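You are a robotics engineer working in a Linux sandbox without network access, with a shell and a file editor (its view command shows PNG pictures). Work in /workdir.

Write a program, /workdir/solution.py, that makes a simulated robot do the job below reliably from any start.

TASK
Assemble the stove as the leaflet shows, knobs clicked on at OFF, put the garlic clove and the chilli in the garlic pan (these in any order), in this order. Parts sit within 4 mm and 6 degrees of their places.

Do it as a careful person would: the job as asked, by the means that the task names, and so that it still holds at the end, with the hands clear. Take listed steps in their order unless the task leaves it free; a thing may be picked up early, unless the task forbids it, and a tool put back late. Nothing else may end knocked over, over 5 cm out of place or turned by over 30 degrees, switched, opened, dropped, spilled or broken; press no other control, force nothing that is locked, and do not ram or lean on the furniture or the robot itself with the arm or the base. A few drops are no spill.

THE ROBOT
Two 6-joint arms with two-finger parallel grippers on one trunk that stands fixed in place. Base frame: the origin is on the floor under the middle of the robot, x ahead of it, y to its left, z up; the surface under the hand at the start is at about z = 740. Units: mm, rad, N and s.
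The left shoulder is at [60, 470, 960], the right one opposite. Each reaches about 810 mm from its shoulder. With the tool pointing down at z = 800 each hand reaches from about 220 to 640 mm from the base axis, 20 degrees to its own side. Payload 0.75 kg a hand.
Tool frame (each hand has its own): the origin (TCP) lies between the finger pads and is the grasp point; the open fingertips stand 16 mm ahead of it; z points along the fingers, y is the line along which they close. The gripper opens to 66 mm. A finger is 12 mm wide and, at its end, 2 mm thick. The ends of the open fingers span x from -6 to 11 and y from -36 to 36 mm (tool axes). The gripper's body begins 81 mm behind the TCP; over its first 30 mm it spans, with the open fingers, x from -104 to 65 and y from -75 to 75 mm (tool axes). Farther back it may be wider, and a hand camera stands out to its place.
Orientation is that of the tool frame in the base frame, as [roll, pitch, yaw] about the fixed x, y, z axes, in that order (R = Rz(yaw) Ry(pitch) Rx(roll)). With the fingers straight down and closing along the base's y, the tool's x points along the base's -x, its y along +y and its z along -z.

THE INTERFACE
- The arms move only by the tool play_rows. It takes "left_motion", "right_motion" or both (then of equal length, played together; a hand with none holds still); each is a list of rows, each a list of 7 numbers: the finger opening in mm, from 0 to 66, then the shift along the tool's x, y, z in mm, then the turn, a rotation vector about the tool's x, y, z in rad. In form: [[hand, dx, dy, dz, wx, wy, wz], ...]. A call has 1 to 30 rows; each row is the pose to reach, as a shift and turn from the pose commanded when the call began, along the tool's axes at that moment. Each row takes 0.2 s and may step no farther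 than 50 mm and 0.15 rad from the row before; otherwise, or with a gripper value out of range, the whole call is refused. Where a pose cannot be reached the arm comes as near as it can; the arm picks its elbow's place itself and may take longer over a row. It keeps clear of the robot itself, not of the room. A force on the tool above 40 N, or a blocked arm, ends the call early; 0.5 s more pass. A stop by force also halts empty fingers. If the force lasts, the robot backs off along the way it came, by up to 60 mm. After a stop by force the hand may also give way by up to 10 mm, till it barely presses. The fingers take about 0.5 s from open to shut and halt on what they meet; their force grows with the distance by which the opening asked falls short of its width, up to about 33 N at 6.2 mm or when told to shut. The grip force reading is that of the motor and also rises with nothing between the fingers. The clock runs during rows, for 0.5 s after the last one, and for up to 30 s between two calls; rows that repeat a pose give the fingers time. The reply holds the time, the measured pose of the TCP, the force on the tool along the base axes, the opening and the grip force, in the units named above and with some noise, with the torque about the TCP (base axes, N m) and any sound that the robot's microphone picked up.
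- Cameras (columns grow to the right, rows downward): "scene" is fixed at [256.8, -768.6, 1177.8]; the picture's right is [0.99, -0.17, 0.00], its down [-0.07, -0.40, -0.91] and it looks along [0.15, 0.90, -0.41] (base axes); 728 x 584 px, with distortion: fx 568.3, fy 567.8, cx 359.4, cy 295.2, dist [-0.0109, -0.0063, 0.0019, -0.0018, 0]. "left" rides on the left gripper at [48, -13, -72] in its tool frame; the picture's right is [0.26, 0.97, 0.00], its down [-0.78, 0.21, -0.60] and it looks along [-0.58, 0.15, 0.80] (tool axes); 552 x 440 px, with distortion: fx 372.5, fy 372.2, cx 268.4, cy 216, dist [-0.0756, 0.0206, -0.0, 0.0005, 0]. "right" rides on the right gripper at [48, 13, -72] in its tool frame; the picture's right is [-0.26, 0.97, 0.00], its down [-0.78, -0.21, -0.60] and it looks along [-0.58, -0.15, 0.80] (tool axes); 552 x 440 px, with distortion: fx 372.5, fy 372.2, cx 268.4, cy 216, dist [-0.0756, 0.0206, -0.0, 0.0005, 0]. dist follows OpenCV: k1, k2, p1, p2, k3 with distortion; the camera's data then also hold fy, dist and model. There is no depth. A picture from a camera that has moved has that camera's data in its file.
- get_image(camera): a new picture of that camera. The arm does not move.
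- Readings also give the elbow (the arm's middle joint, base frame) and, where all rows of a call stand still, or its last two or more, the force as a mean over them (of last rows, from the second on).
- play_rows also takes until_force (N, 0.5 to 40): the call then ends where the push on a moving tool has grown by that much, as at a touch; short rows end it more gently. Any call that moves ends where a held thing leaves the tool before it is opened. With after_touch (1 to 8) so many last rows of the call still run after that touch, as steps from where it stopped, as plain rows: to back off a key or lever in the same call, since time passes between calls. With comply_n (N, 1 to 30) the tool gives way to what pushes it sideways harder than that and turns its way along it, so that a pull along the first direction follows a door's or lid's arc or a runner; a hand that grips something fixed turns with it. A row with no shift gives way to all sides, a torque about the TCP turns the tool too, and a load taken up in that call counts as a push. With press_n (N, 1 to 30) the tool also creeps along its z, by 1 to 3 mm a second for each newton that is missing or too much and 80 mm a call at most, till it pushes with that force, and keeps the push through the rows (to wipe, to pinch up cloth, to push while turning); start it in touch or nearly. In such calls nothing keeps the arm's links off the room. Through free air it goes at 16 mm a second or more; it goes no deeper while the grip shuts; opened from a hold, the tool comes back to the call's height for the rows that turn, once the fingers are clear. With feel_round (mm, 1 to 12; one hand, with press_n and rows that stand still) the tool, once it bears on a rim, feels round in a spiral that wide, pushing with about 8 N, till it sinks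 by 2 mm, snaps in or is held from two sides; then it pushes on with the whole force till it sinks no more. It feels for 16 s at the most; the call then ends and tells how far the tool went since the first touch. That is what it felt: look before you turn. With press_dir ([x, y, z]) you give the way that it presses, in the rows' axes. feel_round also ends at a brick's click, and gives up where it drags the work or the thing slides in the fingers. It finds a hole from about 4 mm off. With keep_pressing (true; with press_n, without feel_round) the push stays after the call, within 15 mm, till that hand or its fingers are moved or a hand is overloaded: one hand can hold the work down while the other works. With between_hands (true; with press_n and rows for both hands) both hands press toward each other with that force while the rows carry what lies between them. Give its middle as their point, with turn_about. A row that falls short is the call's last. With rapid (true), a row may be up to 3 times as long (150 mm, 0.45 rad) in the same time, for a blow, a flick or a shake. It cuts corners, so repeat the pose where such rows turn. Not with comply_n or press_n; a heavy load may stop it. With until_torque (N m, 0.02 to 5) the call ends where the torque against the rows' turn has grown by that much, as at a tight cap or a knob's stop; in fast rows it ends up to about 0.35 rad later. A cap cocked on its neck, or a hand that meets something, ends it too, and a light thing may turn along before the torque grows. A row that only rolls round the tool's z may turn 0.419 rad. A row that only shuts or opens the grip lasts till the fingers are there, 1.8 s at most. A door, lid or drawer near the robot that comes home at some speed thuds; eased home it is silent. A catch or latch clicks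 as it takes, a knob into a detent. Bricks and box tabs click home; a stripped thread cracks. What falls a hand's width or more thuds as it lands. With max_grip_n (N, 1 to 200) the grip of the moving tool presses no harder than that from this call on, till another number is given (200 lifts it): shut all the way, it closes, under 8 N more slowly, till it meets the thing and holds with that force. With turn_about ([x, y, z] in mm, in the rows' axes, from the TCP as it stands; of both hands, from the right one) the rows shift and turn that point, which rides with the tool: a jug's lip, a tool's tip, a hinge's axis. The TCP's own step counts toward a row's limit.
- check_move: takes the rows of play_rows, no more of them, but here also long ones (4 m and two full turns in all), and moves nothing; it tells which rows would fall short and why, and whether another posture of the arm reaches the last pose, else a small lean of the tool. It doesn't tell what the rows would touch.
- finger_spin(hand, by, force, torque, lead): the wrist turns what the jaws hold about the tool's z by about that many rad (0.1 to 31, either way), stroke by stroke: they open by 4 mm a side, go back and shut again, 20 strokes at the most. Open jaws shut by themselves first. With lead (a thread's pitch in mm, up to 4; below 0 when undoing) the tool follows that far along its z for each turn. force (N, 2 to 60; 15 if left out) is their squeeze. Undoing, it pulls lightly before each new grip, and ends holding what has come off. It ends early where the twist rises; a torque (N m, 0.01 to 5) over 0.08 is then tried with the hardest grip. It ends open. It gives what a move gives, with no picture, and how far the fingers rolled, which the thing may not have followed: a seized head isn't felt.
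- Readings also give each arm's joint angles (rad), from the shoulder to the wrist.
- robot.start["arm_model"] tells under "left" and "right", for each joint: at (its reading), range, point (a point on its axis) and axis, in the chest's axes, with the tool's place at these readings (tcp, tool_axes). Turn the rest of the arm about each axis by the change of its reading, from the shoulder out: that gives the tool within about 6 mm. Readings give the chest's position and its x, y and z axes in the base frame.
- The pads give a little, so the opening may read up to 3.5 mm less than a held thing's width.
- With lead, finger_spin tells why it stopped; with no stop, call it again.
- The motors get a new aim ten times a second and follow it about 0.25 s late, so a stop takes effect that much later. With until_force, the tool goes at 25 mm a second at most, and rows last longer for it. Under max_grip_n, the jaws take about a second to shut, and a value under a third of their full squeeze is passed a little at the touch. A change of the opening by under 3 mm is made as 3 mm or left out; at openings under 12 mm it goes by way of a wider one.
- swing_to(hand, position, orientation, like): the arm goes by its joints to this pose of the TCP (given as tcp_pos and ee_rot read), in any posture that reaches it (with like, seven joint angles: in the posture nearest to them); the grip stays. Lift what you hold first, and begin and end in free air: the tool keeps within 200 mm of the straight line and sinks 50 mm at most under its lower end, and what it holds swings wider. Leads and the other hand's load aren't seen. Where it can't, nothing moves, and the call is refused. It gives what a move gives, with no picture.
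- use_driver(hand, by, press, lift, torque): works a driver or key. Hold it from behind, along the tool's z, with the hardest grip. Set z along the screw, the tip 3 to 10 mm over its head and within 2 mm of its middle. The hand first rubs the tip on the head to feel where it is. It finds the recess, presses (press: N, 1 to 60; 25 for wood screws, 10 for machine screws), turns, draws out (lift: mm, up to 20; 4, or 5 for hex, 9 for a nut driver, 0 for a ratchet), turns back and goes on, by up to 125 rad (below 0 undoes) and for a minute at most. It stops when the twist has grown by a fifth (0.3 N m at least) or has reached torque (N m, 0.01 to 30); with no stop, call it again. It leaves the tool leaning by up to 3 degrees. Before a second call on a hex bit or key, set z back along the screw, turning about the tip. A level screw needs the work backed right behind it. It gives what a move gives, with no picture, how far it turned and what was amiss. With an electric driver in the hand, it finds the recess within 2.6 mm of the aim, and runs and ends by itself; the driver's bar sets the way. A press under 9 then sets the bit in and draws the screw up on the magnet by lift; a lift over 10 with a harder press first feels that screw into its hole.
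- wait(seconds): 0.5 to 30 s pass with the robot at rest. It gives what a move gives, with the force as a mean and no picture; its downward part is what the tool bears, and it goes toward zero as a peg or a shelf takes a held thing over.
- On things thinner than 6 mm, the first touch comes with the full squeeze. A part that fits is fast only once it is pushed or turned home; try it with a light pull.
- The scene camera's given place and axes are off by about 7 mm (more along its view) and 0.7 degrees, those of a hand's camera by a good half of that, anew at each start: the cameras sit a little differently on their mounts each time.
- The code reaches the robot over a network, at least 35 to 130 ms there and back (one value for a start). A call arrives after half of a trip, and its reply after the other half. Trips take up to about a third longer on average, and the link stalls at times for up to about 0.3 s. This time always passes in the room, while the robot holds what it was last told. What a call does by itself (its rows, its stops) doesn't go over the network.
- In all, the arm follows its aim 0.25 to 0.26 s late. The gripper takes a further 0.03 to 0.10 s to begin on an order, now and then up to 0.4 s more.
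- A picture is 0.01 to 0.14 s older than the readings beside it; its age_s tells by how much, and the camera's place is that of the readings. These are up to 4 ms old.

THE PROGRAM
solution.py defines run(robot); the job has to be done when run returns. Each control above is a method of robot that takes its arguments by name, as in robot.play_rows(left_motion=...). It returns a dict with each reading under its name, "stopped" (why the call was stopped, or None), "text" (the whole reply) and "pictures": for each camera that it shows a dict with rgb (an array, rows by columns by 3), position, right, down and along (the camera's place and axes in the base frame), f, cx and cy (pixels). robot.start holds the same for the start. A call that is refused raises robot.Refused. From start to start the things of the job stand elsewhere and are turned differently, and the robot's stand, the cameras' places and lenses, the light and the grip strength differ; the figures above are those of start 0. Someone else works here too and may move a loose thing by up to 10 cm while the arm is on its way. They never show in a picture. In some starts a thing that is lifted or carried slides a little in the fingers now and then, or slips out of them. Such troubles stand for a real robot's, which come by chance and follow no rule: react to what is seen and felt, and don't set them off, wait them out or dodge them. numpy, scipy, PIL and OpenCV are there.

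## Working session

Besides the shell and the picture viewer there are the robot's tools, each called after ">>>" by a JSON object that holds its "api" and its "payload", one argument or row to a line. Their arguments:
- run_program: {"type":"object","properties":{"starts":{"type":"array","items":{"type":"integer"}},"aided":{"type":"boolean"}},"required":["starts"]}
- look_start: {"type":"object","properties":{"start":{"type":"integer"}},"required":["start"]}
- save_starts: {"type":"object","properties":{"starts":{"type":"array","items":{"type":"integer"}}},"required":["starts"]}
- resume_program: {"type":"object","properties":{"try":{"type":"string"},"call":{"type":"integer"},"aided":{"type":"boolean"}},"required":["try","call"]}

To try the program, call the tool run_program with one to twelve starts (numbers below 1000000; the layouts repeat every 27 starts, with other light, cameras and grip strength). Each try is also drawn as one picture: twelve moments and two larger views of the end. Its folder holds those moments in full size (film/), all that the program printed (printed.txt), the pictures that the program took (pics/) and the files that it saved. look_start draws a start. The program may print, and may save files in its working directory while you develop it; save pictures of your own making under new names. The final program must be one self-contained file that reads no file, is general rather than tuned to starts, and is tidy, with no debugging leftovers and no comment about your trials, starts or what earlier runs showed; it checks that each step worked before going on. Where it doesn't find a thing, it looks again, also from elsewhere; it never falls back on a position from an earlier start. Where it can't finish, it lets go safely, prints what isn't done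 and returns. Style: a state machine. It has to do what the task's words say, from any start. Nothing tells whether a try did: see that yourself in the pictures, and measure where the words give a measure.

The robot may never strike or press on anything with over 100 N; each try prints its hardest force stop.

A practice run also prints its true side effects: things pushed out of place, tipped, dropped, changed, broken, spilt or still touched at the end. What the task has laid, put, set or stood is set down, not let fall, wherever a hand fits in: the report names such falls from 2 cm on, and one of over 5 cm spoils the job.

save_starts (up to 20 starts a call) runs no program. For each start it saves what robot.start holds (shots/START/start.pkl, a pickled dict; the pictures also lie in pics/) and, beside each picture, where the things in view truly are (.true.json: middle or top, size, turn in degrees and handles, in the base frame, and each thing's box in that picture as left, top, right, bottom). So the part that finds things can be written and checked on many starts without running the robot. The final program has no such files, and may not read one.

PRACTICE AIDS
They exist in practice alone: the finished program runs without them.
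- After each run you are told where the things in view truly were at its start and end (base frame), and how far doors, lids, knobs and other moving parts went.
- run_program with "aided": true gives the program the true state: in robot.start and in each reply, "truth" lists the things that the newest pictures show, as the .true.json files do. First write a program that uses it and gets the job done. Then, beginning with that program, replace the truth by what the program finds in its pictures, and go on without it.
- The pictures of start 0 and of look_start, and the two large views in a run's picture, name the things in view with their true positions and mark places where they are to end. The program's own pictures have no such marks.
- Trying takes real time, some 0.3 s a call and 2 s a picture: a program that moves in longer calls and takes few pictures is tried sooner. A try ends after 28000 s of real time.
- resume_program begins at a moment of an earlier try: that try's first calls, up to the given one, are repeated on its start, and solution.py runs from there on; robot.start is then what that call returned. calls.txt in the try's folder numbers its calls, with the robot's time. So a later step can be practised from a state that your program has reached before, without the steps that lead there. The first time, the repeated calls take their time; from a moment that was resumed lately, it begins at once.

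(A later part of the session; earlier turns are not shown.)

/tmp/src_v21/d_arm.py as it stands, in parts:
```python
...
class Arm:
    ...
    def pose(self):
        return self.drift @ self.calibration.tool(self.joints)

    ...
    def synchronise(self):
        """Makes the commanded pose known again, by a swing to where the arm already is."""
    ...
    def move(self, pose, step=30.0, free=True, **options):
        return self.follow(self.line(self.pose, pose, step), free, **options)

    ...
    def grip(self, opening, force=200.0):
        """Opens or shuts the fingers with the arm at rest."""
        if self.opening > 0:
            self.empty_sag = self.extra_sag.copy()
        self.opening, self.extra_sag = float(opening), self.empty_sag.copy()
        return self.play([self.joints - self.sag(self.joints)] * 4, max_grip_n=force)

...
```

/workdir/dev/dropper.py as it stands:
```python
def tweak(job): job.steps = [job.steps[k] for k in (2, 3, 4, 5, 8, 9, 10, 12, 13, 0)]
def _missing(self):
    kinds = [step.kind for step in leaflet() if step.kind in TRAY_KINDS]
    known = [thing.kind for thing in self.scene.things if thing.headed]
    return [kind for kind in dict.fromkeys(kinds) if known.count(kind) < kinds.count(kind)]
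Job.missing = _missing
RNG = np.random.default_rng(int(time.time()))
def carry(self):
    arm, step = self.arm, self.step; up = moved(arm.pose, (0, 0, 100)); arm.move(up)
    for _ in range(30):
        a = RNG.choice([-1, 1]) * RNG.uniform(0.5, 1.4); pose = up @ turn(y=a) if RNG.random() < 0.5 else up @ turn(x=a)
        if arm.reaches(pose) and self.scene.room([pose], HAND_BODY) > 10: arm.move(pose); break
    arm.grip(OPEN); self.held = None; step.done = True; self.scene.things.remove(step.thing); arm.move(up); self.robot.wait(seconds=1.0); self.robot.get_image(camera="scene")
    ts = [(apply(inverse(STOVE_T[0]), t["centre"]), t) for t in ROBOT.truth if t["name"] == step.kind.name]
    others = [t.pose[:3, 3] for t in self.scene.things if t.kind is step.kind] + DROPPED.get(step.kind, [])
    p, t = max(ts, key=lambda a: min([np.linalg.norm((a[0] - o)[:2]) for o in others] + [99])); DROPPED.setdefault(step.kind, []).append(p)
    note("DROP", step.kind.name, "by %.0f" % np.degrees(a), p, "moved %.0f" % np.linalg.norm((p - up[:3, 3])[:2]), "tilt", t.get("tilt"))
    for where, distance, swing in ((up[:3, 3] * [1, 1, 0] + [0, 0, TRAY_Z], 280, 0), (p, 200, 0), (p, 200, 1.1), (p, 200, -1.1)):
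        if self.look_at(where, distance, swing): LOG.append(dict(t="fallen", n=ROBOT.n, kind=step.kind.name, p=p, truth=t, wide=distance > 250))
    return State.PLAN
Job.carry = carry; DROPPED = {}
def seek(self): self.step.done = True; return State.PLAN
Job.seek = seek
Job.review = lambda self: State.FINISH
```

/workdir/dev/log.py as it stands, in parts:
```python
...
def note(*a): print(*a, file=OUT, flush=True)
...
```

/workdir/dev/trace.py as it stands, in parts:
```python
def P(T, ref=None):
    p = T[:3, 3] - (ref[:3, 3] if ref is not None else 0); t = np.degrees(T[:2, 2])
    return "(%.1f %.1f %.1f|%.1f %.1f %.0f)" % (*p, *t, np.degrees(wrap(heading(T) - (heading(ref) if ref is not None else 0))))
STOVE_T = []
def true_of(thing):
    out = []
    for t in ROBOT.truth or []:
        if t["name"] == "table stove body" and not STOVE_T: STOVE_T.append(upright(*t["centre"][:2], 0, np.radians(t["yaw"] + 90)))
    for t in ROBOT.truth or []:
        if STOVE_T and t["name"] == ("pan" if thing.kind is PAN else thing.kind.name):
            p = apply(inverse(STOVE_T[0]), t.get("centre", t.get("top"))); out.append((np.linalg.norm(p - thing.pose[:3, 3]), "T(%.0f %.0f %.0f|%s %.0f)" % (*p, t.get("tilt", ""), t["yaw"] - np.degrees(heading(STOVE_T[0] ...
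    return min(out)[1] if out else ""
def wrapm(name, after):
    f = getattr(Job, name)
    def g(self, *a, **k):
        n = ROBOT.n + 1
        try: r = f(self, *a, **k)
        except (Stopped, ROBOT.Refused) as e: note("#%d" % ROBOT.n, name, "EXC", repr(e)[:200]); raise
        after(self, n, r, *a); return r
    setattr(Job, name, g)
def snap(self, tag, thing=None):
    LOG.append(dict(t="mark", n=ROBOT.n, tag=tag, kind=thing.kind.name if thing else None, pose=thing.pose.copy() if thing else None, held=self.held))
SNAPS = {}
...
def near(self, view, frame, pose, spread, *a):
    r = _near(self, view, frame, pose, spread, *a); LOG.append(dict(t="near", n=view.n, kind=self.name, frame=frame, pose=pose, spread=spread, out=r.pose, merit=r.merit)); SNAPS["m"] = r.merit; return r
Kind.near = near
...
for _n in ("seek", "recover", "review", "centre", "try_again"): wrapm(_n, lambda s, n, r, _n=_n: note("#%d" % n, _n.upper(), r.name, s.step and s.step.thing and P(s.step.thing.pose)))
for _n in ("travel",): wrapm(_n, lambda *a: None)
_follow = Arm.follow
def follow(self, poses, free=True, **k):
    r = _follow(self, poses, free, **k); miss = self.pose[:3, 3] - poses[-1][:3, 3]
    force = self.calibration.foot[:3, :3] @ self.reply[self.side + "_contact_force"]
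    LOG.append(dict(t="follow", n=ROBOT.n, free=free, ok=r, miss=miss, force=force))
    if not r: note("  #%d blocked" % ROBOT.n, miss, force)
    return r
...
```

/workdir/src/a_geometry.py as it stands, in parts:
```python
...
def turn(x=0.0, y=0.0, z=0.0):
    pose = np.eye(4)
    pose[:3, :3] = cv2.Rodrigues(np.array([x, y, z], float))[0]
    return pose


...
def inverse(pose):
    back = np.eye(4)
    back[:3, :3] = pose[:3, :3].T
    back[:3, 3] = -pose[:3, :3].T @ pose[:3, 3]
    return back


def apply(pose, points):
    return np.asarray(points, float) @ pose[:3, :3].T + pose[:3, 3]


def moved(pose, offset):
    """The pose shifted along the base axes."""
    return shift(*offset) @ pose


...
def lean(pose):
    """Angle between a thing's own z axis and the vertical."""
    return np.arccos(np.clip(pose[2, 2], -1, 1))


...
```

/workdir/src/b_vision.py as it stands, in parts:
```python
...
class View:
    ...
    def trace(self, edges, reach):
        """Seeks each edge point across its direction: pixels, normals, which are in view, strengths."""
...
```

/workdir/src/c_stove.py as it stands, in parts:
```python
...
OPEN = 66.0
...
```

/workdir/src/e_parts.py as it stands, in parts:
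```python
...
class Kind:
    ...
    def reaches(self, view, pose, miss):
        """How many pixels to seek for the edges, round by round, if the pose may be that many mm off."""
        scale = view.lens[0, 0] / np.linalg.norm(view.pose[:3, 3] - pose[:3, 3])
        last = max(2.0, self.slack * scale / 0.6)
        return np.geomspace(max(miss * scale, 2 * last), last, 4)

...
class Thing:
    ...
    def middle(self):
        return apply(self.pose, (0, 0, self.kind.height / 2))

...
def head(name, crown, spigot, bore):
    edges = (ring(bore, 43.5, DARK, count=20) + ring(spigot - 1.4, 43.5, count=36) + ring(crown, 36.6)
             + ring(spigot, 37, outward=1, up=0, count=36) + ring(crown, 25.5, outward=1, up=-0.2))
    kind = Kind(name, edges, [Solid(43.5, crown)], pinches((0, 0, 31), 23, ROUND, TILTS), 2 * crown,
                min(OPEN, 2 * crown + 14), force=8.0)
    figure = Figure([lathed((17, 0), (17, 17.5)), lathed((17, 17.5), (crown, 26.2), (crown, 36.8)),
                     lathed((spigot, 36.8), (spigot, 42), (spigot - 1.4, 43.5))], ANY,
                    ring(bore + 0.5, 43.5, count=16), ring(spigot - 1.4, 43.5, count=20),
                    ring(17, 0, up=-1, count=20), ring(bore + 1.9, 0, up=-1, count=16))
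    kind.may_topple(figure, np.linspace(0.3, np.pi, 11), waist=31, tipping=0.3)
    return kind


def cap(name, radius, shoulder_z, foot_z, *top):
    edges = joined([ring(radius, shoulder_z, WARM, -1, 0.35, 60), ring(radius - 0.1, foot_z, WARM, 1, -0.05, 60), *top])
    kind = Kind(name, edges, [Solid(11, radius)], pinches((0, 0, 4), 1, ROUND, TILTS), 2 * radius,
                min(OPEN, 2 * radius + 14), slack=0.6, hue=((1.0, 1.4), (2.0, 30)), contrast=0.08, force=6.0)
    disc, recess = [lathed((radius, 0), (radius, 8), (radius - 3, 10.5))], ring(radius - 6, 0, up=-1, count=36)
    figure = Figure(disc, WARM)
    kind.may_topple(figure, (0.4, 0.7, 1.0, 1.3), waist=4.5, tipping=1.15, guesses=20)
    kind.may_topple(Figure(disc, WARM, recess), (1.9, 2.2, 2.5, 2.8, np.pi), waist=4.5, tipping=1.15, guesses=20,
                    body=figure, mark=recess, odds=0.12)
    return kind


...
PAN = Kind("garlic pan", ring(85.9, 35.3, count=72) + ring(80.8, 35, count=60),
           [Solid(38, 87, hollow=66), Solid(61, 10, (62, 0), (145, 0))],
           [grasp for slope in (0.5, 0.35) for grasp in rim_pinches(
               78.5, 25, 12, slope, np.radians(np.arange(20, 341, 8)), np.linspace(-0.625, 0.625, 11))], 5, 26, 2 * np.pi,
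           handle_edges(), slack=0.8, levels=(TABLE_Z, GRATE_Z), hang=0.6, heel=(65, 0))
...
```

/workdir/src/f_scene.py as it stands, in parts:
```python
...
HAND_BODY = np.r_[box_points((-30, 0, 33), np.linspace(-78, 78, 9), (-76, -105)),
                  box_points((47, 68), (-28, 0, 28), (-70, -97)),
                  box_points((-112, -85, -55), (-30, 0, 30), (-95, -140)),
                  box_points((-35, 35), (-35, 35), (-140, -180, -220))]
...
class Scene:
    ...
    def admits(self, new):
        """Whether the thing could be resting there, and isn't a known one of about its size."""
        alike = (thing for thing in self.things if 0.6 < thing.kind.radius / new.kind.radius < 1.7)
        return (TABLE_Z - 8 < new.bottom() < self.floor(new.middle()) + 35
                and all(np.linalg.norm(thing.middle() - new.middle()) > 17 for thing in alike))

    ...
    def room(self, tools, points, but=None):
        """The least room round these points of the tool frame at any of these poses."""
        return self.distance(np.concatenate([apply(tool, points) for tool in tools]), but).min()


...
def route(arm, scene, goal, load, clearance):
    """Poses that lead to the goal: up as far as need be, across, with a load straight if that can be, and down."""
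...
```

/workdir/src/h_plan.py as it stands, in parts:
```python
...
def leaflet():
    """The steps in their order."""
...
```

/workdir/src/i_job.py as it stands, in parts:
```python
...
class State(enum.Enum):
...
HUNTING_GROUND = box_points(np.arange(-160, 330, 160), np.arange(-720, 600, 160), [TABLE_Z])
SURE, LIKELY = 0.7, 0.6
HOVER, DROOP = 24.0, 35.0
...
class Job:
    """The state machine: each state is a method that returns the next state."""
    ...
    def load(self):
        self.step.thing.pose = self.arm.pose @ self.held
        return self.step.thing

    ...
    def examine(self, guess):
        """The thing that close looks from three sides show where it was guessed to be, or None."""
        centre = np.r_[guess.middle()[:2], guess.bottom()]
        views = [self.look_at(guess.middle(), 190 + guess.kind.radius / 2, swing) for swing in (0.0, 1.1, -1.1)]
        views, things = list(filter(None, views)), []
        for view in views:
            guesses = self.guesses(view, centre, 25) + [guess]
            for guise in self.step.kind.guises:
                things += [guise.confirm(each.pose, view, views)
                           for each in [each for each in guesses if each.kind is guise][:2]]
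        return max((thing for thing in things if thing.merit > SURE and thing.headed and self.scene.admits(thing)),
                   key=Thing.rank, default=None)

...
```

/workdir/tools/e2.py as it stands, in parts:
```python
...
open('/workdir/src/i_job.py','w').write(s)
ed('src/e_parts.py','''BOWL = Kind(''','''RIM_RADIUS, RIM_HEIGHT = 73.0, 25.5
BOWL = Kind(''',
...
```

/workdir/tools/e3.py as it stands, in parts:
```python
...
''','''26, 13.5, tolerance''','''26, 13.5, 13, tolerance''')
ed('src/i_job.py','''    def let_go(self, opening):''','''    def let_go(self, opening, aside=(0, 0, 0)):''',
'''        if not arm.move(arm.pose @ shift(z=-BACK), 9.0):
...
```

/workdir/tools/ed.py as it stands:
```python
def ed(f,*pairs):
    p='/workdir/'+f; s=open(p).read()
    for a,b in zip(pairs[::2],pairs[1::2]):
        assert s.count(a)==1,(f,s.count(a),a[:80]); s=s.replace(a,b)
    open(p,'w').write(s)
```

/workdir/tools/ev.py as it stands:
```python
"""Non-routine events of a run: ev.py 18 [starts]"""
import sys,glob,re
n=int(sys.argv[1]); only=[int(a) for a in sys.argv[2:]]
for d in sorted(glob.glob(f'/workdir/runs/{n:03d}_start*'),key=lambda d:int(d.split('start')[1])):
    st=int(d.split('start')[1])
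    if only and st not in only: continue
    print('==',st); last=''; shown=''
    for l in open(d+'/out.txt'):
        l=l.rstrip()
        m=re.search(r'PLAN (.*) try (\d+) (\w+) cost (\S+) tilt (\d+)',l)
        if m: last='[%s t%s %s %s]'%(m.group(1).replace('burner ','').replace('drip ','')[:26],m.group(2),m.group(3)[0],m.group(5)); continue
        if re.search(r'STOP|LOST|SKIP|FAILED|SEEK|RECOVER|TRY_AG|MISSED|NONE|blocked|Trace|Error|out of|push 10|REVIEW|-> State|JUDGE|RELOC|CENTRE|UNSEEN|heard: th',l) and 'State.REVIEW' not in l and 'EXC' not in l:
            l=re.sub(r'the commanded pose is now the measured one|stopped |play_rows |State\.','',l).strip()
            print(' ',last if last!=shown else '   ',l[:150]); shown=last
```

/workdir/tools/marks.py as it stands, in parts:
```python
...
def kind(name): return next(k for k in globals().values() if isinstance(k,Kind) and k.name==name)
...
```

View /workdir/view/m.png

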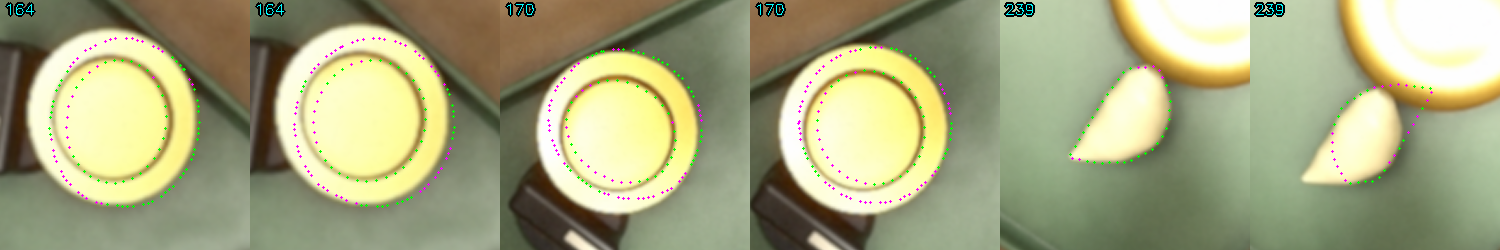

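```bash
cd /workdir/tools && python - <<'EOF'
from ed import ed
ed('src/e_parts.py', 'waist=31, tipping=0.3)', 'waist=31, tipping=0.3, hue=((0.9, 1.0), (1.4, 2.0)))', 'hue=((1.0, 1.4), (2.0, 30))', 'hue=((1.0, 1.3), (2.0, 30))')
ed('src/i_job.py', 'thing.merit > SURE and thing.headed and self.scene.admits(thing)', 'thing.merit > CERTAIN and thing.headed and self.scene.admits(thing)', 'SURE, LIKELY = 0.7, 0.6', 'CERTAIN, SURE, LIKELY = 0.76, 0.7, 0.6')
ed('dev/trace.py', '''p = apply(inverse(STOVE_T[0]), t.get("centre", t.get("top"))); out.append((np.linalg.norm(p - thing.pose[:3, 3])''', '''p = apply(inverse(STOVE_T[0]), t.get("centre", t.get("top"))); out.append((np.linalg.norm(p - thing.middle())''',
 '''t["name"] == ("pan" if thing.kind is PAN else thing.kind.name)''', '''t["name"] == ("pan" if thing.kind.name == PAN.name else thing.kind.name)''',
 '''for _n in ("travel",)''', '''def D(t): return "g%d %.2f%s mid(%.0f %.0f %.0f) lean %.0f" % ([g is t.kind for g in t.kind.guises].index(True), t.merit, "" if t.headed else "?", *t.middle(), np.degrees(lean(t.pose)))
wrapm("examine", lambda s, n, r, g: (note("  #%d EXAMINE" % n, D(g), "->", r and D(r), true_of(r or g)), snap(s, "examine", r or g)))
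for _n in ("travel",)''',
 '''kind=thing.kind.name if thing else None,''', '''kind=thing.kind.name if thing else None, guise=thing and [g is thing.kind for g in thing.kind.guises].index(True),''',
 '''kind=self.name, frame''', '''kind=self.name, guise=[g is self for g in self.guises].index(True), frame''')
open('/workdir/dev/dropper.py', 'w').write('''def _missing(self):
    kinds = [step.kind for step in leaflet()]
    known = [thing.kind for thing in self.scene.things if thing.headed]
    return [kind for kind in dict.fromkeys(kinds) if known.count(kind) < kinds.count(kind)]
Job.missing = _missing
def tweak(job): job.steps = [job.steps[k] for k in STEPS]
RNG = np.random.default_rng(int(time.time() * 1000)); DROPS = {}
_travel = Job.travel
def travel(self, arm, goal):
    step = self.step
    if self.held is None or DROPS.get(step, 0) >= MOST_DROPS or step.thing.kind.waist or RNG.random() < 0.25: return _travel(self, arm, goal)
    DROPS[step] = DROPS.get(step, 0) + 1
    arm.synchronise(); arm.drift = np.eye(4); poses = route(arm, self.scene, goal, self.load(), 22); arm.follow(poses[:RNG.integers(1, len(poses))]); up = arm.pose; a = 0
    for _ in range(30 * TILTED):
        a = RNG.choice([-1, 1]) * RNG.uniform(0.4, 1.1); pose = moved(up, (0, 0, 15)) @ (turn(y=a) if RNG.random() < 0.5 else turn(x=a))
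        if arm.reaches(pose) and self.scene.room([pose], HAND_BODY) > 10: arm.move(pose); break
    arm.grip(OPEN); note("#%d DROP" % ROBOT.n, step.name, "by %.0f" % np.degrees(a), P(self.load().pose))
    raise Stopped
Job.travel = travel
_seek = Job.seek
def seek(self):
    r = _seek(self)
    if r is State.FINISH: note("LOST"); self.step.done = True; self.steps.remove(self.step); return State.PLAN
    return r
Job.seek = seek
_plan2 = Job.plan
def plan2(self):
    r = _plan2(self)
    if r is State.FINISH: note("SKIP"); self.steps.remove(self.step); return State.PLAN
    return r
Job.plan = plan2
MOST_STOPS = 60
STEPS, MOST_DROPS, TILTED = [0, 1, 2, 3, 4, 5, 8, 9], 1, True
''')
EOF
sed -i 's/STOP|LOST/STOP|DROP|EXAMINE|LOST/' ev.py
cd /workdir && sed -i 's/^STEPS, MOST_DROPS, TILTED = .*/STEPS, MOST_DROPS, TILTED = [2, 3, 4, 5, 8, 9], 1, True/' dev/dropper.py && ./build.sh trace dropper
```

```text
2025 solution.py
```

>>> {"api": "run_program", "payload": {
  "starts": [2,7,13],
  "aided": true
}}

```text
start 2: the program ran to its end; ended at 2459 s after 844 calls; force stops 0; side effects: none; picture: runs/022_start2/film.png
truly, at the start (base frame, mm): table stove body middle [367.0, 240.0, 780.0], turned -90.0 degrees; drip bowl middle [580.0, -125.0, 757.0], turned -90.0 degrees; large burner head middle [283.0, -80.0, 766.0], turned -90.0 degrees; large burner cap middle [385.0, -242.0, 749.0], turned -90.0 degrees; pan support middle [564.0, 619.0, 761.0], turned -94.0 degrees; drip bowl middle [408.0, -125.0, 757.0], turned -90.0 degrees; small burner head middle [620.0, -245.0, 766.0], turned -90.0 degrees; small burner cap middle [283.0, -160.0, 749.0], turned -90.0 degrees; pan support middle [357.0, 632.0, 761.0], turned -94.0 degrees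; stirring spoon middle [531.0, -308.0, 757.0], turned -90.0 degrees; garlic pan middle [662.0, 205.0, 770.0], turned -91.0 degrees; stove knob middle [283.0, -235.0, 756.0], turned -65.0 degrees; stove knob middle [283.0, -300.0, 756.0], turned -130.0 degrees; garlic clove middle [456.0, -245.0, 753.0], turned -20.0 degrees; pan top [663.0, 269.0, 744.0], turned -91.0 degrees; chilli middle [541.0, -244.0, 752.0], turned 5.0 degrees
truly, at the end (base frame, mm): table stove body middle [367.0, 240.0, 780.0], turned -90.0 degrees; drip bowl middle [580.0, -124.0, 757.0], turned -90.0 degrees; large burner head middle [403.0, 369.0, 807.0], turned 119.0 degrees; large burner cap middle [404.0, 369.0, 827.0], turned -15.0 degrees; pan support middle [564.0, 619.0, 761.0], turned -94.0 degrees; drip bowl middle [409.0, -117.0, 757.0], turned -91.0 degrees; small burner head middle [566.0, -282.0, 770.0], turned 105.0 degrees; small burner cap middle [402.0, 109.0, 811.0], turned -15.0 degrees; pan support middle [357.0, 632.0, 761.0], turned -94.0 degrees; stirring spoon middle [530.0, -315.0, 757.0], turned -94.0 degrees; garlic pan middle [662.0, 205.0, 770.0], turned -91.0 degrees; stove knob middle [262.0, 110.0, 823.0], turned -91.0 degrees; garlic clove middle [456.0, -245.0, 753.0], turned -20.0 degrees; chilli middle [541.0, -243.0, 752.0], turned 9.0 degrees; dishcloth middle [364.0, -553.0, 753.0], its own corners [[505.0, -520.0, 741.0], [444.0, -665.0, 741.0], [248.0, -548.0, 741.0], [300.0, -392.0, 741.0]], 41% lying open; grate tray middle [460.0, 625.0, 746.0], turned -94.0 degrees
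All done.

start 7: the program ran to its end; ended at 1264 s after 457 calls; force stops 0; side effects: none; picture: runs/022_start7/film.png
truly, at the start (base frame, mm): table stove body middle [411.0, 294.0, 780.0], turned -95.0 degrees; drip bowl middle [631.0, -91.0, 757.0], turned -94.0 degrees; large burner head middle [338.0, -25.0, 766.0], turned -94.0 degrees; large burner cap middle [428.0, -194.0, 749.0], turned -94.0 degrees; pan support middle [609.0, 678.0, 761.0], turned -91.0 degrees; drip bowl middle [459.0, -79.0, 757.0], turned -94.0 degrees; small burner head middle [662.0, -214.0, 766.0], turned -94.0 degrees; small burner cap middle [332.0, -105.0, 749.0], turned -94.0 degrees; pan support middle [401.0, 681.0, 761.0], turned -91.0 degrees; stirring spoon middle [568.0, -270.0, 757.0], turned -94.0 degrees; garlic pan middle [714.0, 210.0, 770.0], turned -89.0 degrees; stove knob middle [327.0, -180.0, 756.0], turned -69.0 degrees; stove knob middle [322.0, -244.0, 756.0], turned -134.0 degrees; garlic clove middle [498.0, -202.0, 753.0], turned -24.0 degrees; pan top [713.0, 274.0, 744.0], turned -89.0 degrees; chilli middle [583.0, -207.0, 752.0], turned 1.0 degrees
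truly, at the end (base frame, mm): table stove body middle [411.0, 294.0, 780.0], turned -95.0 degrees; drip bowl middle [631.0, -91.0, 757.0], turned -94.0 degrees; large burner head middle [457.0, 421.0, 807.0], turned -51.0 degrees; large burner cap middle [458.0, 421.0, 827.0], turned 156.0 degrees; pan support middle [609.0, 678.0, 761.0], turned -91.0 degrees; drip bowl middle [455.0, -80.0, 757.0], turned -89.0 degrees; small burner head middle [686.0, -183.0, 764.0], turned -47.0 degrees; small burner cap middle [437.0, 161.0, 811.0], turned -61.0 degrees; pan support middle [401.0, 681.0, 761.0], turned -91.0 degrees; stirring spoon middle [568.0, -270.0, 757.0], turned -94.0 degrees; garlic pan middle [714.0, 210.0, 770.0], turned -89.0 degrees; stove knob middle [318.0, 433.0, 823.0], turned -95.0 degrees; stove knob middle [297.0, 173.0, 823.0], turned -95.0 degrees; garlic clove middle [498.0, -202.0, 753.0], turned -24.0 degrees; pan top [713.0, 274.0, 744.0], turned -89.0 degrees; chilli middle [583.0, -207.0, 752.0], turned 1.0 degrees
All done.

start 13: the program ran to its end; ended at 1563 s after 551 calls; force stops 0; side effects: none; picture: runs/022_start13/film.png
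truly, at the start (base frame, mm): table stove body middle [434.0, 195.0, 780.0], turned -87.0 degrees; drip bowl middle [631.0, -195.0, 757.0], turned -93.0 degrees; large burner head middle [337.0, -133.0, 766.0], turned -93.0 degrees; large burner cap middle [429.0, -300.0, 749.0], turned -93.0 degrees; pan support middle [611.0, 577.0, 761.0], turned -91.0 degrees; drip bowl middle [459.0, -185.0, 757.0], turned -93.0 degrees; small burner head middle [664.0, -317.0, 766.0], turned -93.0 degrees; small burner cap middle [332.0, -213.0, 749.0], turned -93.0 degrees; pan support middle [403.0, 581.0, 761.0], turned -91.0 degrees; stirring spoon middle [571.0, -375.0, 757.0], turned -93.0 degrees; garlic pan middle [709.0, 134.0, 770.0], turned -86.0 degrees; stove knob middle [328.0, -287.0, 756.0], turned -68.0 degrees; stove knob middle [324.0, -352.0, 756.0], turned -133.0 degrees; garlic clove middle [500.0, -307.0, 753.0], turned -23.0 degrees; pan top [704.0, 198.0, 744.0], turned -86.0 degrees; chilli middle [585.0, -311.0, 752.0], turned 2.0 degrees
truly, at the end (base frame, mm): table stove body middle [434.0, 195.0, 780.0], turned -87.0 degrees; drip bowl middle [631.0, -195.0, 757.0], turned -93.0 degrees; large burner head middle [463.0, 326.0, 807.0], turned -47.0 degrees; large burner cap middle [423.0, -198.0, 761.0], turned -95.0 degrees; pan support middle [611.0, 577.0, 761.0], turned -91.0 degrees; drip bowl middle [459.0, -185.0, 757.0], turned -94.0 degrees; small burner head middle [475.0, 67.0, 807.0], turned -19.0 degrees; small burner cap middle [443.0, 43.0, 790.0], turned -70.0 degrees; pan support middle [403.0, 581.0, 761.0], turned -91.0 degrees; stirring spoon middle [571.0, -375.0, 757.0], turned -93.0 degrees; garlic pan middle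 [709.0, 134.0, 770.0], turned -86.0 degrees; stove knob middle [328.0, -287.0, 756.0], turned -68.0 degrees; stove knob middle [324.0, -352.0, 756.0], turned -133.0 degrees; garlic clove middle [500.0, -307.0, 753.0], turned -23.0 degrees; pan top [704.0, 198.0, 744.0], turned -86.0 degrees; chilli middle [585.0, -311.0, 752.0], turned 2.0 degrees
solution.py:414: RuntimeWarning: invalid value encountered in divide
  score /= np.maximum(seen, share * len(corners))
CRASH ^^
    return umr_maximum(a, axis, None, out, keepdims, initial, where)
ValueError: zero-size array to reduction operation maximum which has no identity
```

```bash
cd /workdir/tools && python ev.py 22 | cut -c1-190; tail -22 ../runs/022_start13/out.txt | cut -c1-160
```

```text
== 2
      #78 REVIEW PLAN None
  [large head on its jet t1 l 9] #89 DROP large burner head on its jet by -62 (-50.4 -285.8 881.9|-45.5 -19.8 3)
      #90 RECOVER SEEK (-50.4 -285.8 881.9|-45.5 -19.8 3)
      #95 EXAMINE g1 0.64 mid(-3 -300 773) lean 81 -> None T(-46 -306 768|69 -64)
      #105 EXAMINE g1 0.63 mid(-33 -234 779) lean 112 -> None T(-46 -306 768|69 -64)
      #118 EXAMINE g1 0.61 mid(-43 -302 765) lean 71 -> g1 0.87 mid(-44 -306 770) lean 71 T(-46 -306 768|69 -64)
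      #92 SEEK PLAN (-64.3 -308.5 762.8|53.6 7.0 96)
  [large head on its jet t2 r 17] #149 EXAMINE g0 0.90 mid(-101 -194 832) lean 0 -> g0 0.91 mid(-101 -194 832) lean 0 T(-103 -194 832|0 74)
      #146 SEEK PLAN (-101.3 -194.5 810.7|-0.1 0.0 -0)
  [large head on its jet t3 l 0] #180 REVIEW PLAN None
  [small head on its jet t1 r 9] #192 DROP small burner head on its jet by 60 (218.5 -465.5 862.4|-25.2 41.5 11)
      #193 RECOVER SEEK (218.5 -465.5 862.4|-25.2 41.5 11)
      #197 EXAMINE g1 0.91 mid(204 -520 770) lean 140 -> g1 0.95 mid(204 -520 771) lean 141 T(199 -523 770|141 105)
      #195 SEEK PLAN (193.7 -510.8 787.6|27.7 -23.3 37)
      #203 PLAN -> SEEK small burner head on its jet
      #207 EXAMINE g1 0.85 mid(204 -520 771) lean 140 -> g1 0.95 mid(204 -520 771) lean 141 T(199 -523 770|141 105)
      #204 SEEK PLAN (193.7 -510.8 787.4|27.8 -23.4 37)
      #213 PLAN -> SEEK small burner head on its jet
      #216 EXAMINE g1 0.92 mid(205 -519 771) lean 141 -> g1 0.95 mid(204 -520 771) lean 141 T(199 -523 770|141 105)
      #214 SEEK PLAN (193.6 -510.7 788.1|27.7 -23.3 37)
      #222 PLAN -> SEEK small burner head on its jet
      #225 EXAMINE g1 0.96 mid(204 -520 771) lean 140 -> g1 0.95 mid(204 -520 771) lean 141 T(199 -523 770|141 105)
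      #223 SEEK PLAN (193.6 -510.8 787.6|27.9 -23.2 37)
      #231 PLAN -> SEEK small burner head on its jet
      #234 EXAMINE g1 0.93 mid(204 -520 770) lean 141 -> g1 0.94 mid(204 -520 771) lean 141 T(199 -523 770|141 105)
      #232 SEEK PLAN (193.7 -510.7 787.7|27.8 -23.3 37)
      #240 PLAN -> SEEK small burner head on its jet
      #243 EXAMINE g1 0.87 mid(204 -520 771) lean 140 -> g1 0.95 mid(204 -519 769) lean 144 T(199 -523 770|141 105)
      #241 SEEK PLAN (193.9 -511.0 786.4|26.2 -20.9 51)
      #249 PLAN -> SEEK small burner head on its jet
      #253 EXAMINE g1 0.84 mid(204 -520 770) lean 141 -> g1 0.95 mid(204 -520 771) lean 141 T(199 -523 770|141 105)
      #250 SEEK PLAN (193.6 -510.7 787.7|28.0 -23.3 51)
      #259 PLAN -> SEEK small burner head on its jet
      #262 EXAMINE g1 0.95 mid(204 -520 771) lean 141 -> g1 0.95 mid(204 -520 771) lean 141 T(199 -523 770|141 105)
      #260 SEEK PLAN (193.7 -510.7 787.7|27.9 -23.3 56)
      #268 PLAN -> SEEK small burner head on its jet
      #271 EXAMINE g1 0.94 mid(204 -519 771) lean 140 -> g1 0.94 mid(204 -520 770) lean 140 T(199 -523 770|141 105)
      #269 SEEK PLAN (193.5 -510.7 787.2|28.1 -23.3 38)
      #277 PLAN -> SEEK small burner head on its jet
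      #280 EXAMINE g1 0.93 mid(204 -520 770) lean 141 -> g1 0.94 mid(204 -519 769) lean 143 T(199 -523 770|141 105)
      #278 SEEK PLAN (194.0 -510.9 786.7|26.7 -22.1 51)
      #286 PLAN -> FINISH small burner head on its jet
      SKIP
      #287 REVIEW PLAN (36.3 130.3 785.2|-0.4 -0.4 45)
  [large cap on its head t1 r 0] #299 DROP large burner cap on its head by -35 (16.5 -476.1 791.0|22.8 -23.6 6)
      #300 RECOVER SEEK (16.5 -476.1 791.0|22.8 -23.6 6)
      #304 EXAMINE g2 1.00 mid(11 -472 758) lean 159 -> g0 0.93 mid(13 -472 750) lean 0 T(7 -473 749|0 -90)
      #302 SEEK PLAN (12.6 -471.7 744.3|-0.1 -0.4 -0)
  [large cap on its head t3 l 0] #347 REVIEW PLAN None
  [small cap on its head t1 r 0] #358 DROP small burner cap on its head by 35 (-77.8 -368.7 844.9|-24.8 22.0 8)
      #359 RECOVER SEEK (-77.8 -368.7 844.9|-24.8 22.0 8)
      #363 EXAMINE g0 0.95 mid(-71 -376 750) lean 0 -> g0 1.00 mid(-70 -376 750) lean 0 T(-74 -376 749|0 -88)
      #361 SEEK PLAN (-69.9 -375.9 744.8|-0.2 -0.0 0)
  [small cap on its head t3 l 0] #416 RELOCATE False (386.4 254.8 0.0|0.0 0.0 0)
      CHECK FAILED PLAN 3.77
  [small cap on its head t4 l 2] #446 REVIEW PLAN None
  [knob on the large burner's t1 r 0] #456 DROP knob on the large burner's spindle by 28 (-105.0 -269.7 851.4|25.8 2.7 7)
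      #457 RECOVER SEEK (-105.0 -269.7 851.4|25.8 2.7 7)
      #461 EXAMINE g0 0.57? mid(-176 -237 756) lean 0 -> None T(-179 -233 752|125 -124)
      #476 EXAMINE g1 0.63 mid(-59 -257 765) lean 82 -> None T(-179 -233 752|125 -124)
      #485 EXAMINE g1 0.57 mid(-76 -170 764) lean 67 -> None T(-179 -233 752|125 -124)
      #497 EXAMINE g1 0.58 mid(80 -308 762) lean 94 -> None T(-179 -233 752|125 -124)
      #508 EXAMINE g1 0.56 mid(-44 -277 763) lean 88 -> None T(-179 -233 752|125 -124)
      #519 EXAMINE g1 0.56 mid(-29 -126 837) lean 46 -> None T(-179 -233 752|125 -124)
      #528 EXAMINE g1 0.61 mid(99 -12 829) lean 21 -> None T(-179 -233 752|125 -124)
      #535 EXAMINE g1 0.58 mid(-50 30 831) lean 64 -> None T(-179 -233 752|125 -124)
      #545 EXAMINE g1 0.63 mid(51 -346 766) lean 77 -> None T(-84 -540 756|0 -130)
      #552 EXAMINE g1 0.58 mid(166 -310 769) lean 51 -> None T(-84 -540 756|0 -130)
      #568 EXAMINE g1 0.64 mid(79 24 833) lean 55 -> None T(-179 -233 752|125 -124)
      #575 EXAMINE g1 0.57 mid(168 38 767) lean 55 -> None T(-179 -233 752|125 -124)
      #586 EXAMINE g1 0.58 mid(18 -32 830) lean 69 -> None T(-179 -233 752|125 -124)
      #600 EXAMINE g1 0.69 mid(-36 -233 758) lean 109 -> None T(-179 -233 752|125 -124)
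      #608 EXAMINE g1 0.56 mid(9 -270 766) lean 59 -> None T(-179 -233 752|125 -124)
      #459 SEEK FINISH (-105.0 -269.7 851.4|25.8 2.7 7)
      LOST
      #617 REVIEW PLAN None
  [knob on the small burner's t1 r 0] #626 DROP knob on the small burner's spindle by 30 (-90.9 -444.2 845.0|25.5 -13.3 -29)
      #627 RECOVER SEEK (-90.9 -444.2 845.0|25.5 -13.3 -29)
      #631 EXAMINE g0 0.98 mid(-97 -441 757) lean 0 -> g0 0.98 mid(-97 -441 757) lean 0 T(-102 -441 756|0 -118)
      #629 SEEK PLAN (-96.7 -440.8 744.9|-0.3 0.2 -27)
  [knob on the small burner's t3 l 0] #679 REVIEW CHECK (35.2 -130.5 809.1|-2.2 -2.3 30)
      #689 RELOCATE False (386.4 254.8 0.0|0.0 0.0 0)
      CHECK FAILED PLAN 4.41
  [small cap on its head t6 l 5] #722 REVIEW CHECK (35.7 -131.1 809.3|-2.2 -2.8 45)
      #734 RELOCATE False (386.4 254.8 0.0|0.0 0.0 0)
      CHECK FAILED PLAN 4.46
  [small cap on its head t8 l 4] #767 RELOCATE False (386.4 254.8 0.0|0.0 0.0 0)
      CHECK FAILED PLAN 3.77
  [small cap on its head t9 l 3] #805 RELOCATE False (386.4 254.8 0.0|0.0 0.0 0)
      CHECK FAILED PLAN 3.59
  [small cap on its head t10 l 2] #835 REVIEW FINISH (-103.6 -130.0 809.7|-0.3 0.1 -0)
      JUDGE BAD drip bowl [   7. -487.  -48.] yaw 0 tilt 0; drip bowl [   7. -227.  -48.] yaw 0 tilt 0; small burner head [ 164. -392.  -37.] yaw 0 tilt 141
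== 7
      #84 REVIEW PLAN None
  [large head on its jet t1 l 0] #94 DROP large burner head on its jet by -37 (5.4 10.6 854.2|0.6 -34.6 25)
      #95 RECOVER SEEK (5.4 10.6 854.2|0.6 -34.6 25)
      #99 EXAMINE g0 0.89 mid(6 -0 832) lean 0 -> g0 0.87 mid(6 -0 833) lean 0 T(6 -0 833|0 -61)
      #97 SEEK PLAN (6.0 -0.4 811.4|-0.1 -0.1 -0)
  [large head on its jet t2 l 0] #128 REVIEW PLAN None
  [small head on its jet t1 r 26] #138 DROP small burner head on its jet by -34 (281.7 -473.7 801.2|17.7 -22.9 18)
      #139 RECOVER SEEK (281.7 -473.7 801.2|17.7 -22.9 18)
      #145 EXAMINE g1 0.71 mid(315 -449 763) lean 87 -> g1 0.84 mid(314 -453 766) lean 76 T(316 -451 764|76 -42)
      #141 SEEK PLAN (301.6 -469.6 760.4|32.8 44.9 143)
      #150 PLAN -> SEEK small burner head on its jet
      #153 EXAMINE g1 0.69 mid(314 -452 764) lean 83 -> g1 0.82 mid(314 -452 766) lean 76 T(316 -451 764|76 -42)
      #151 SEEK PLAN (301.7 -469.4 760.4|32.9 44.9 144)
      #158 PLAN -> SEEK small burner head on its jet
      #161 EXAMINE g1 0.82 mid(313 -453 766) lean 78 -> g1 0.81 mid(314 -452 765) lean 76 T(316 -451 764|76 -42)
      #159 SEEK PLAN (301.5 -469.5 760.3|33.1 44.8 144)
      #166 PLAN -> SEEK small burner head on its jet
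      #171 EXAMINE g1 0.87 mid(314 -453 765) lean 75 -> g1 0.82 mid(314 -452 766) lean 76 T(316 -451 764|76 -42)
      #167 SEEK PLAN (301.6 -469.4 760.4|33.0 44.8 144)
      #176 PLAN -> SEEK small burner head on its jet
      #179 EXAMINE g1 0.80 mid(314 -453 765) lean 76 -> g1 0.82 mid(314 -452 765) lean 76 T(316 -451 764|76 -42)
      #177 SEEK PLAN (301.7 -469.5 760.3|32.9 44.9 144)
      #184 PLAN -> SEEK small burner head on its jet
      #189 EXAMINE g1 0.72 mid(315 -452 765) lean 82 -> g1 0.81 mid(314 -453 766) lean 76 T(316 -451 764|76 -42)
      #185 SEEK PLAN (301.5 -469.6 760.5|33.0 44.9 143)
      #194 PLAN -> SEEK small burner head on its jet
      #197 EXAMINE g1 0.68 mid(314 -453 766) lean 88 -> g1 0.82 mid(314 -453 765) lean 76 T(316 -451 764|76 -42)
      #195 SEEK PLAN (301.8 -469.6 760.3|32.9 44.9 143)
      #202 PLAN -> SEEK small burner head on its jet
      #205 EXAMINE g1 0.83 mid(314 -453 765) lean 80 -> g1 0.83 mid(314 -453 765) lean 76 T(316 -451 764|76 -42)
      #203 SEEK PLAN (301.6 -469.6 760.3|32.9 44.9 143)
      #210 PLAN -> SEEK small burner head on its jet
      #215 EXAMINE g1 0.87 mid(315 -453 764) lean 77 -> g1 0.82 mid(314 -453 766) lean 76 T(316 -451 764|76 -42)
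      #211 SEEK PLAN (301.5 -469.6 760.5|33.0 44.8 144)
      #220 PLAN -> SEEK small burner head on its jet
      #223 EXAMINE g1 0.85 mid(315 -453 765) lean 76 -> g1 0.82 mid(314 -452 765) lean 76 T(316 -451 764|76 -42)
      #221 SEEK PLAN (301.8 -469.5 760.2|32.9 44.9 144)
      #228 PLAN -> FINISH small burner head on its jet
      SKIP
      #229 REVIEW PLAN (35.5 130.0 785.2|-0.2 -0.0 15)
  [large cap on its head t1 r 17] #244 DROP large burner cap on its head by -30 (29.6 -425.2 859.5|-30.8 -10.6 -26)
      #245 RECOVER SEEK (29.6 -425.2 859.5|-30.8 -10.6 -26)
      #249 EXAMINE g2 0.99 mid(22 -500 755) lean 178 -> g2 0.91 mid(22 -501 754) lean 177 T(24 -501 749|180 123)
      #247 SEEK PLAN (21.9 -501.1 759.0|-0.4 2.7 -90)
  [large cap on its head t2 r 40] #280 EXAMINE g2 0.97 mid(-93 -211 821) lean 163 -> g0 0.96 mid(-92 -210 816) lean 0 T(-91 -211 815|0 116)
      #276 SEEK PLAN (-91.9 -210.4 810.1|-0.3 -0.1 -0)
  [large cap on its head t3 l 0] #307 REVIEW PLAN None
  [small cap on its head t1 l 17] #328 REVIEW PLAN None
  [knob on the large burner's t2 l 0] #375 REVIEW PLAN None
  [knob on the small burner's t1 r 17] #385 DROP knob on the small burner's spindle by 30 (-83.9 -306.7 850.2|-8.2 30.3 -75)
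      #386 RECOVER SEEK (-83.9 -306.7 850.2|-8.2 30.3 -75)
      #390 EXAMINE g1 0.90 mid(-78 -314 764) lean 20 -> g1 0.84 mid(-77 -314 762) lean 23 T(-76 -314 762|20 -163)
      #388 SEEK PLAN (-81.7 -314.2 750.8|22.4 1.2 112)
  [knob on the small burner's t2 r 6] #416 EXAMINE g0 0.98 mid(-45 -324 756) lean 0 -> g0 0.99 mid(-45 -324 759) lean 0 T(-44 -324 756|0 -66)
      #414 SEEK PLAN (-45.1 -323.8 746.4|-0.3 0.0 23)
  [knob on the small burner's t3 l 0] #448 REVIEW FINISH (-103.5 -130.1 809.6|-0.4 0.0 -0)
      JUDGE BAD drip bowl [  41. -499.  -48.] yaw 0 tilt 0; drip bowl [  41. -239.  -48.] yaw 0 tilt 0; small burner head [ 281. -321.  -43.] yaw 0 tilt 76;
== 13
      #85 REVIEW PLAN None
  [large head on its jet t2 l 0] #119 DROP large burner head on its jet by 23 (-54.9 -73.1 868.4|14.9 17.1 32)
      #120 RECOVER SEEK (-54.9 -73.1 868.4|14.9 17.1 32)
      #124 EXAMINE g1 0.79 mid(-46 -60 835) lean 12 -> g1 0.86 mid(-46 -60 836) lean 11 T(-47 -60 835|11 -64)
      #122 SEEK PLAN (-50.7 -59.9 814.2|11.3 0.0 152)
  [large head on its jet t3 l 6] #148 EXAMINE g0 0.85 mid(-103 -196 832) lean 0 -> g0 0.92 mid(-103 -196 832) lean 0 T(-104 -196 832|0 -94)
      #145 SEEK PLAN (-103.1 -195.7 810.1|-0.2 -0.2 -0)
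  [large head on its jet t4 l 0] #178 REVIEW PLAN None
  [small head on its jet t2 l 0] #220 push 10: (0.8 -0.7 -0.6|0.2 1.6 -2) [1.4, -1.3, -0.8]
      #225 REVIEW PLAN (35.7 129.7 785.4|-0.3 0.0 45)
  [large cap on its head t1 r 0] #238 DROP large burner cap on its head by 33 (-49.1 -396.6 842.6|-20.2 23.6 14)
      #239 RECOVER SEEK (-49.1 -396.6 842.6|-20.2 23.6 14)
      #243 EXAMINE g2 0.84? mid(-30 -393 757) lean 160 -> g1 0.83 mid(-29 -392 764) lean 20 T(-32 -392 761|25 -98)
      #241 SEEK PLAN (-30.5 -392.8 758.7|18.7 6.1 83)
      #249 PLAN -> SEEK large burner cap on its head
      #253 EXAMINE g1 0.92 mid(-29 -392 760) lean 19 -> g1 0.84 mid(-28 -392 762) lean 19 T(-32 -392 761|25 -98)
      #250 SEEK PLAN (-30.2 -392.9 756.4|18.3 5.1 118)
      #259 PLAN -> SEEK large burner cap on its head
      #262 EXAMINE g2 0.83? mid(-30 -393 757) lean 162 -> g1 0.84 mid(-29 -392 763) lean 20 T(-32 -392 761|25 -98)
      #260 SEEK PLAN (-30.4 -392.9 757.7|18.8 6.5 155)
      #268 PLAN -> SEEK large burner cap on its head
      #271 EXAMINE g2 0.87? mid(-30 -393 757) lean 161 -> g1 0.82 mid(-29 -392 763) lean 20 T(-32 -392 761|25 -98)
      #269 SEEK PLAN (-30.4 -392.9 757.7|19.1 6.2 155)
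      #277 PLAN -> SEEK large burner cap on its head
      #280 EXAMINE g1 0.77 mid(-29 -393 760) lean 20 -> g1 0.84 mid(-29 -392 763) lean 20 T(-32 -392 761|25 -98)
      #278 SEEK PLAN (-30.4 -392.8 757.4|18.4 6.1 84)
      #286 PLAN -> SEEK large burner cap on its head
      #289 EXAMINE g1 0.90 mid(-29 -393 760) lean 18 -> g1 0.84 mid(-29 -392 763) lean 20 T(-32 -392 761|25 -98)
      #287 SEEK PLAN (-30.4 -392.9 757.5|18.4 5.8 118)
      #295 PLAN -> SEEK large burner cap on its head
      #299 EXAMINE g2 0.93? mid(-30 -392 756) lean 160 -> g1 0.84 mid(-29 -392 763) lean 19 T(-32 -392 761|25 -98)
      #296 SEEK PLAN (-30.3 -392.7 758.1|17.0 6.6 119)
      #305 PLAN -> SEEK large burner cap on its head
      #308 EXAMINE g1 0.76 mid(-29 -393 761) lean 19 -> g1 0.83 mid(-29 -392 763) lean 19 T(-32 -392 761|25 -98)
      #306 SEEK PLAN (-30.3 -392.8 758.0|17.8 5.5 155)
      #314 PLAN -> SEEK large burner cap on its head
      #317 EXAMINE g2 0.89? mid(-30 -393 757) lean 161 -> g1 0.85 mid(-28 -392 763) lean 20 T(-32 -392 761|25 -98)
      #315 SEEK PLAN (-30.2 -392.9 757.4|18.8 6.0 155)
      #323 PLAN -> SEEK large burner cap on its head
      #326 EXAMINE g2 0.82? mid(-29 -393 757) lean 161 -> g1 0.83 mid(-29 -392 763) lean 20 T(-32 -392 761|25 -98)
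      #324 SEEK PLAN (-30.3 -392.8 757.9|18.5 6.5 83)
      #332 PLAN -> FINISH large burner cap on its head
      SKIP
      #333 REVIEW PLAN (35.8 -130.1 785.3|-0.2 0.1 58)
  [small cap on its head t2 l 0] #375 push 10: (0.0 -0.3 7.0|-1.2 2.3 1) [-5.7, 4.9, -1.3]
      #376 TRY_AGAIN CARRY (35.4 -131.6 835.3|-0.7 0.6 30)
      #379 DROP small burner cap on its head by 56 (27.2 -136.4 883.6|31.9 35.3 20)
      #381 blocked [-9.7  7.  14.7] [-11.1   5.4   3.6]
      #384 RELOCATE False (451.1 195.6 0.0|0.0 0.0 6)
      #382 RECOVER PLAN (27.2 -136.4 883.6|31.9 35.3 20)
  [small cap on its head t3 l 36] #393 track d[0.1 0.  0.2] NONE 0.14 (27.2 -136.4 883.6|31.9 35.3 20) T(1 -152 790|180 -73)
      #397 EXAMINE g2 0.60 mid(-9 -166 764) lean 133 -> None T(1 -152 790|180 -73)
      #403 EXAMINE g2 0.71? mid(5 -140 819) lean 171 -> g1 0.79 mid(2 -152 799) lean 6 T(1 -152 790|180 -73)
      #394 SEEK PLAN (1.4 -151.1 793.9|2.7 -5.4 0)
      #409 PLAN -> SEEK small burner cap on its head
      #412 EXAMINE g2 0.61 mid(-50 -268 765) lean 119 -> None T(1 -152 790|180 -73)
      #420 EXAMINE g1 0.81 mid(-7 -151 822) lean 14 -> None T(1 -152 790|180 -73)
      #427 EXAMINE g2 0.80? mid(-46 -238 832) lean 110 -> None T(1 -152 790|180 -73)
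      #437 EXAMINE g2 0.81? mid(90 -279 766) lean 124 -> None T(1 -152 790|180 -73)
      #447 EXAMINE g2 0.78? mid(32 -275 765) lean 121 -> None T(1 -152 790|180 -73)
      #454 EXAMINE g2 0.77? mid(31 -234 831) lean 121 -> None T(1 -152 790|180 -73)
      #463 EXAMINE g1 0.71 mid(3 -151 763) lean 48 -> None T(1 -152 790|180 -73)
      #472 EXAMINE g1 0.71 mid(107 -181 765) lean 64 -> None T(1 -152 790|180 -73)
      #479 EXAMINE g1 0.66 mid(-95 -235 846) lean 73 -> None T(1 -152 790|180 -73)
      #489 EXAMINE g1 0.60 mid(129 15 837) lean 54 -> None T(1 -152 790|180 -73)
      #497 EXAMINE g2 0.66? mid(-136 -9 766) lean 103 -> None T(1 -152 790|180 -73)
      #507 EXAMINE g2 0.86? mid(62 -226 766) lean 114 -> None T(1 -152 790|180 -73)
      #516 EXAMINE g1 0.75 mid(-117 -236 767) lean 78 -> None T(1 -152 790|180 -73)
      #526 EXAMINE g2 0.55? mid(-42 20 766) lean 107 -> None T(1 -152 790|180 -73)
      Traceback (most recent call last):
      ValueError: zero-size array to reduction operation maximum which has no identity
  File "solution.py", line 2014, in seek
    r = _seek(self)
  File "solution.py", line 1922, in g
    try: r = f(self, *a, **k)
             ~^^^^^^^^^^^^^^^
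  File "solution.py", line 1705, in seek
    guesses = [guess for level in levels for guess in self.guesses(view, (spot[0], spot[1], level), 130)]
                                                      ~~~~~~~~~~~~^^^^^^^^^^^^^^^^^^^^^^^^^^^^^^^^^^^^^^
  File "solution.py", line 1517, in guesses
    things = [thing for guise in self.step.kind.guises for thing in guise.candidates(view, centre, radius)]
                                                                    ~~~~~~~~~~~~~~~~^^^^^^^^^^^^^^^^^^^^^^
  File "solution.py", line 855, in candidates
    for pose in view.search(self.pattern, centre, radius, self.stances, self.cell, self.guesses, 0.5, self.hue):
                ~~~~~~~~~~~^^^^^^^^^^^^^^^^^^^^^^^^^^^^^^^^^^^^^^^^^^^^^^^^^^^^^^^^^^^^^^^^^^^^^^^^^^^^^^^^^^^^
  File "solution.py", line 395, in search
    border = int(np.linalg.norm(points[:, :2], axis=1).max() / cell) + 2
                 ~~~~~~~~~~~~~~~~~~~~~~~~~~~~~~~~~~~~~~~~~^^
    return umr_maximum(a, axis, None, out, keepdims, initial, where)
ValueError: zero-size array to reduction operation maximum which has no identity

cpu 437
```

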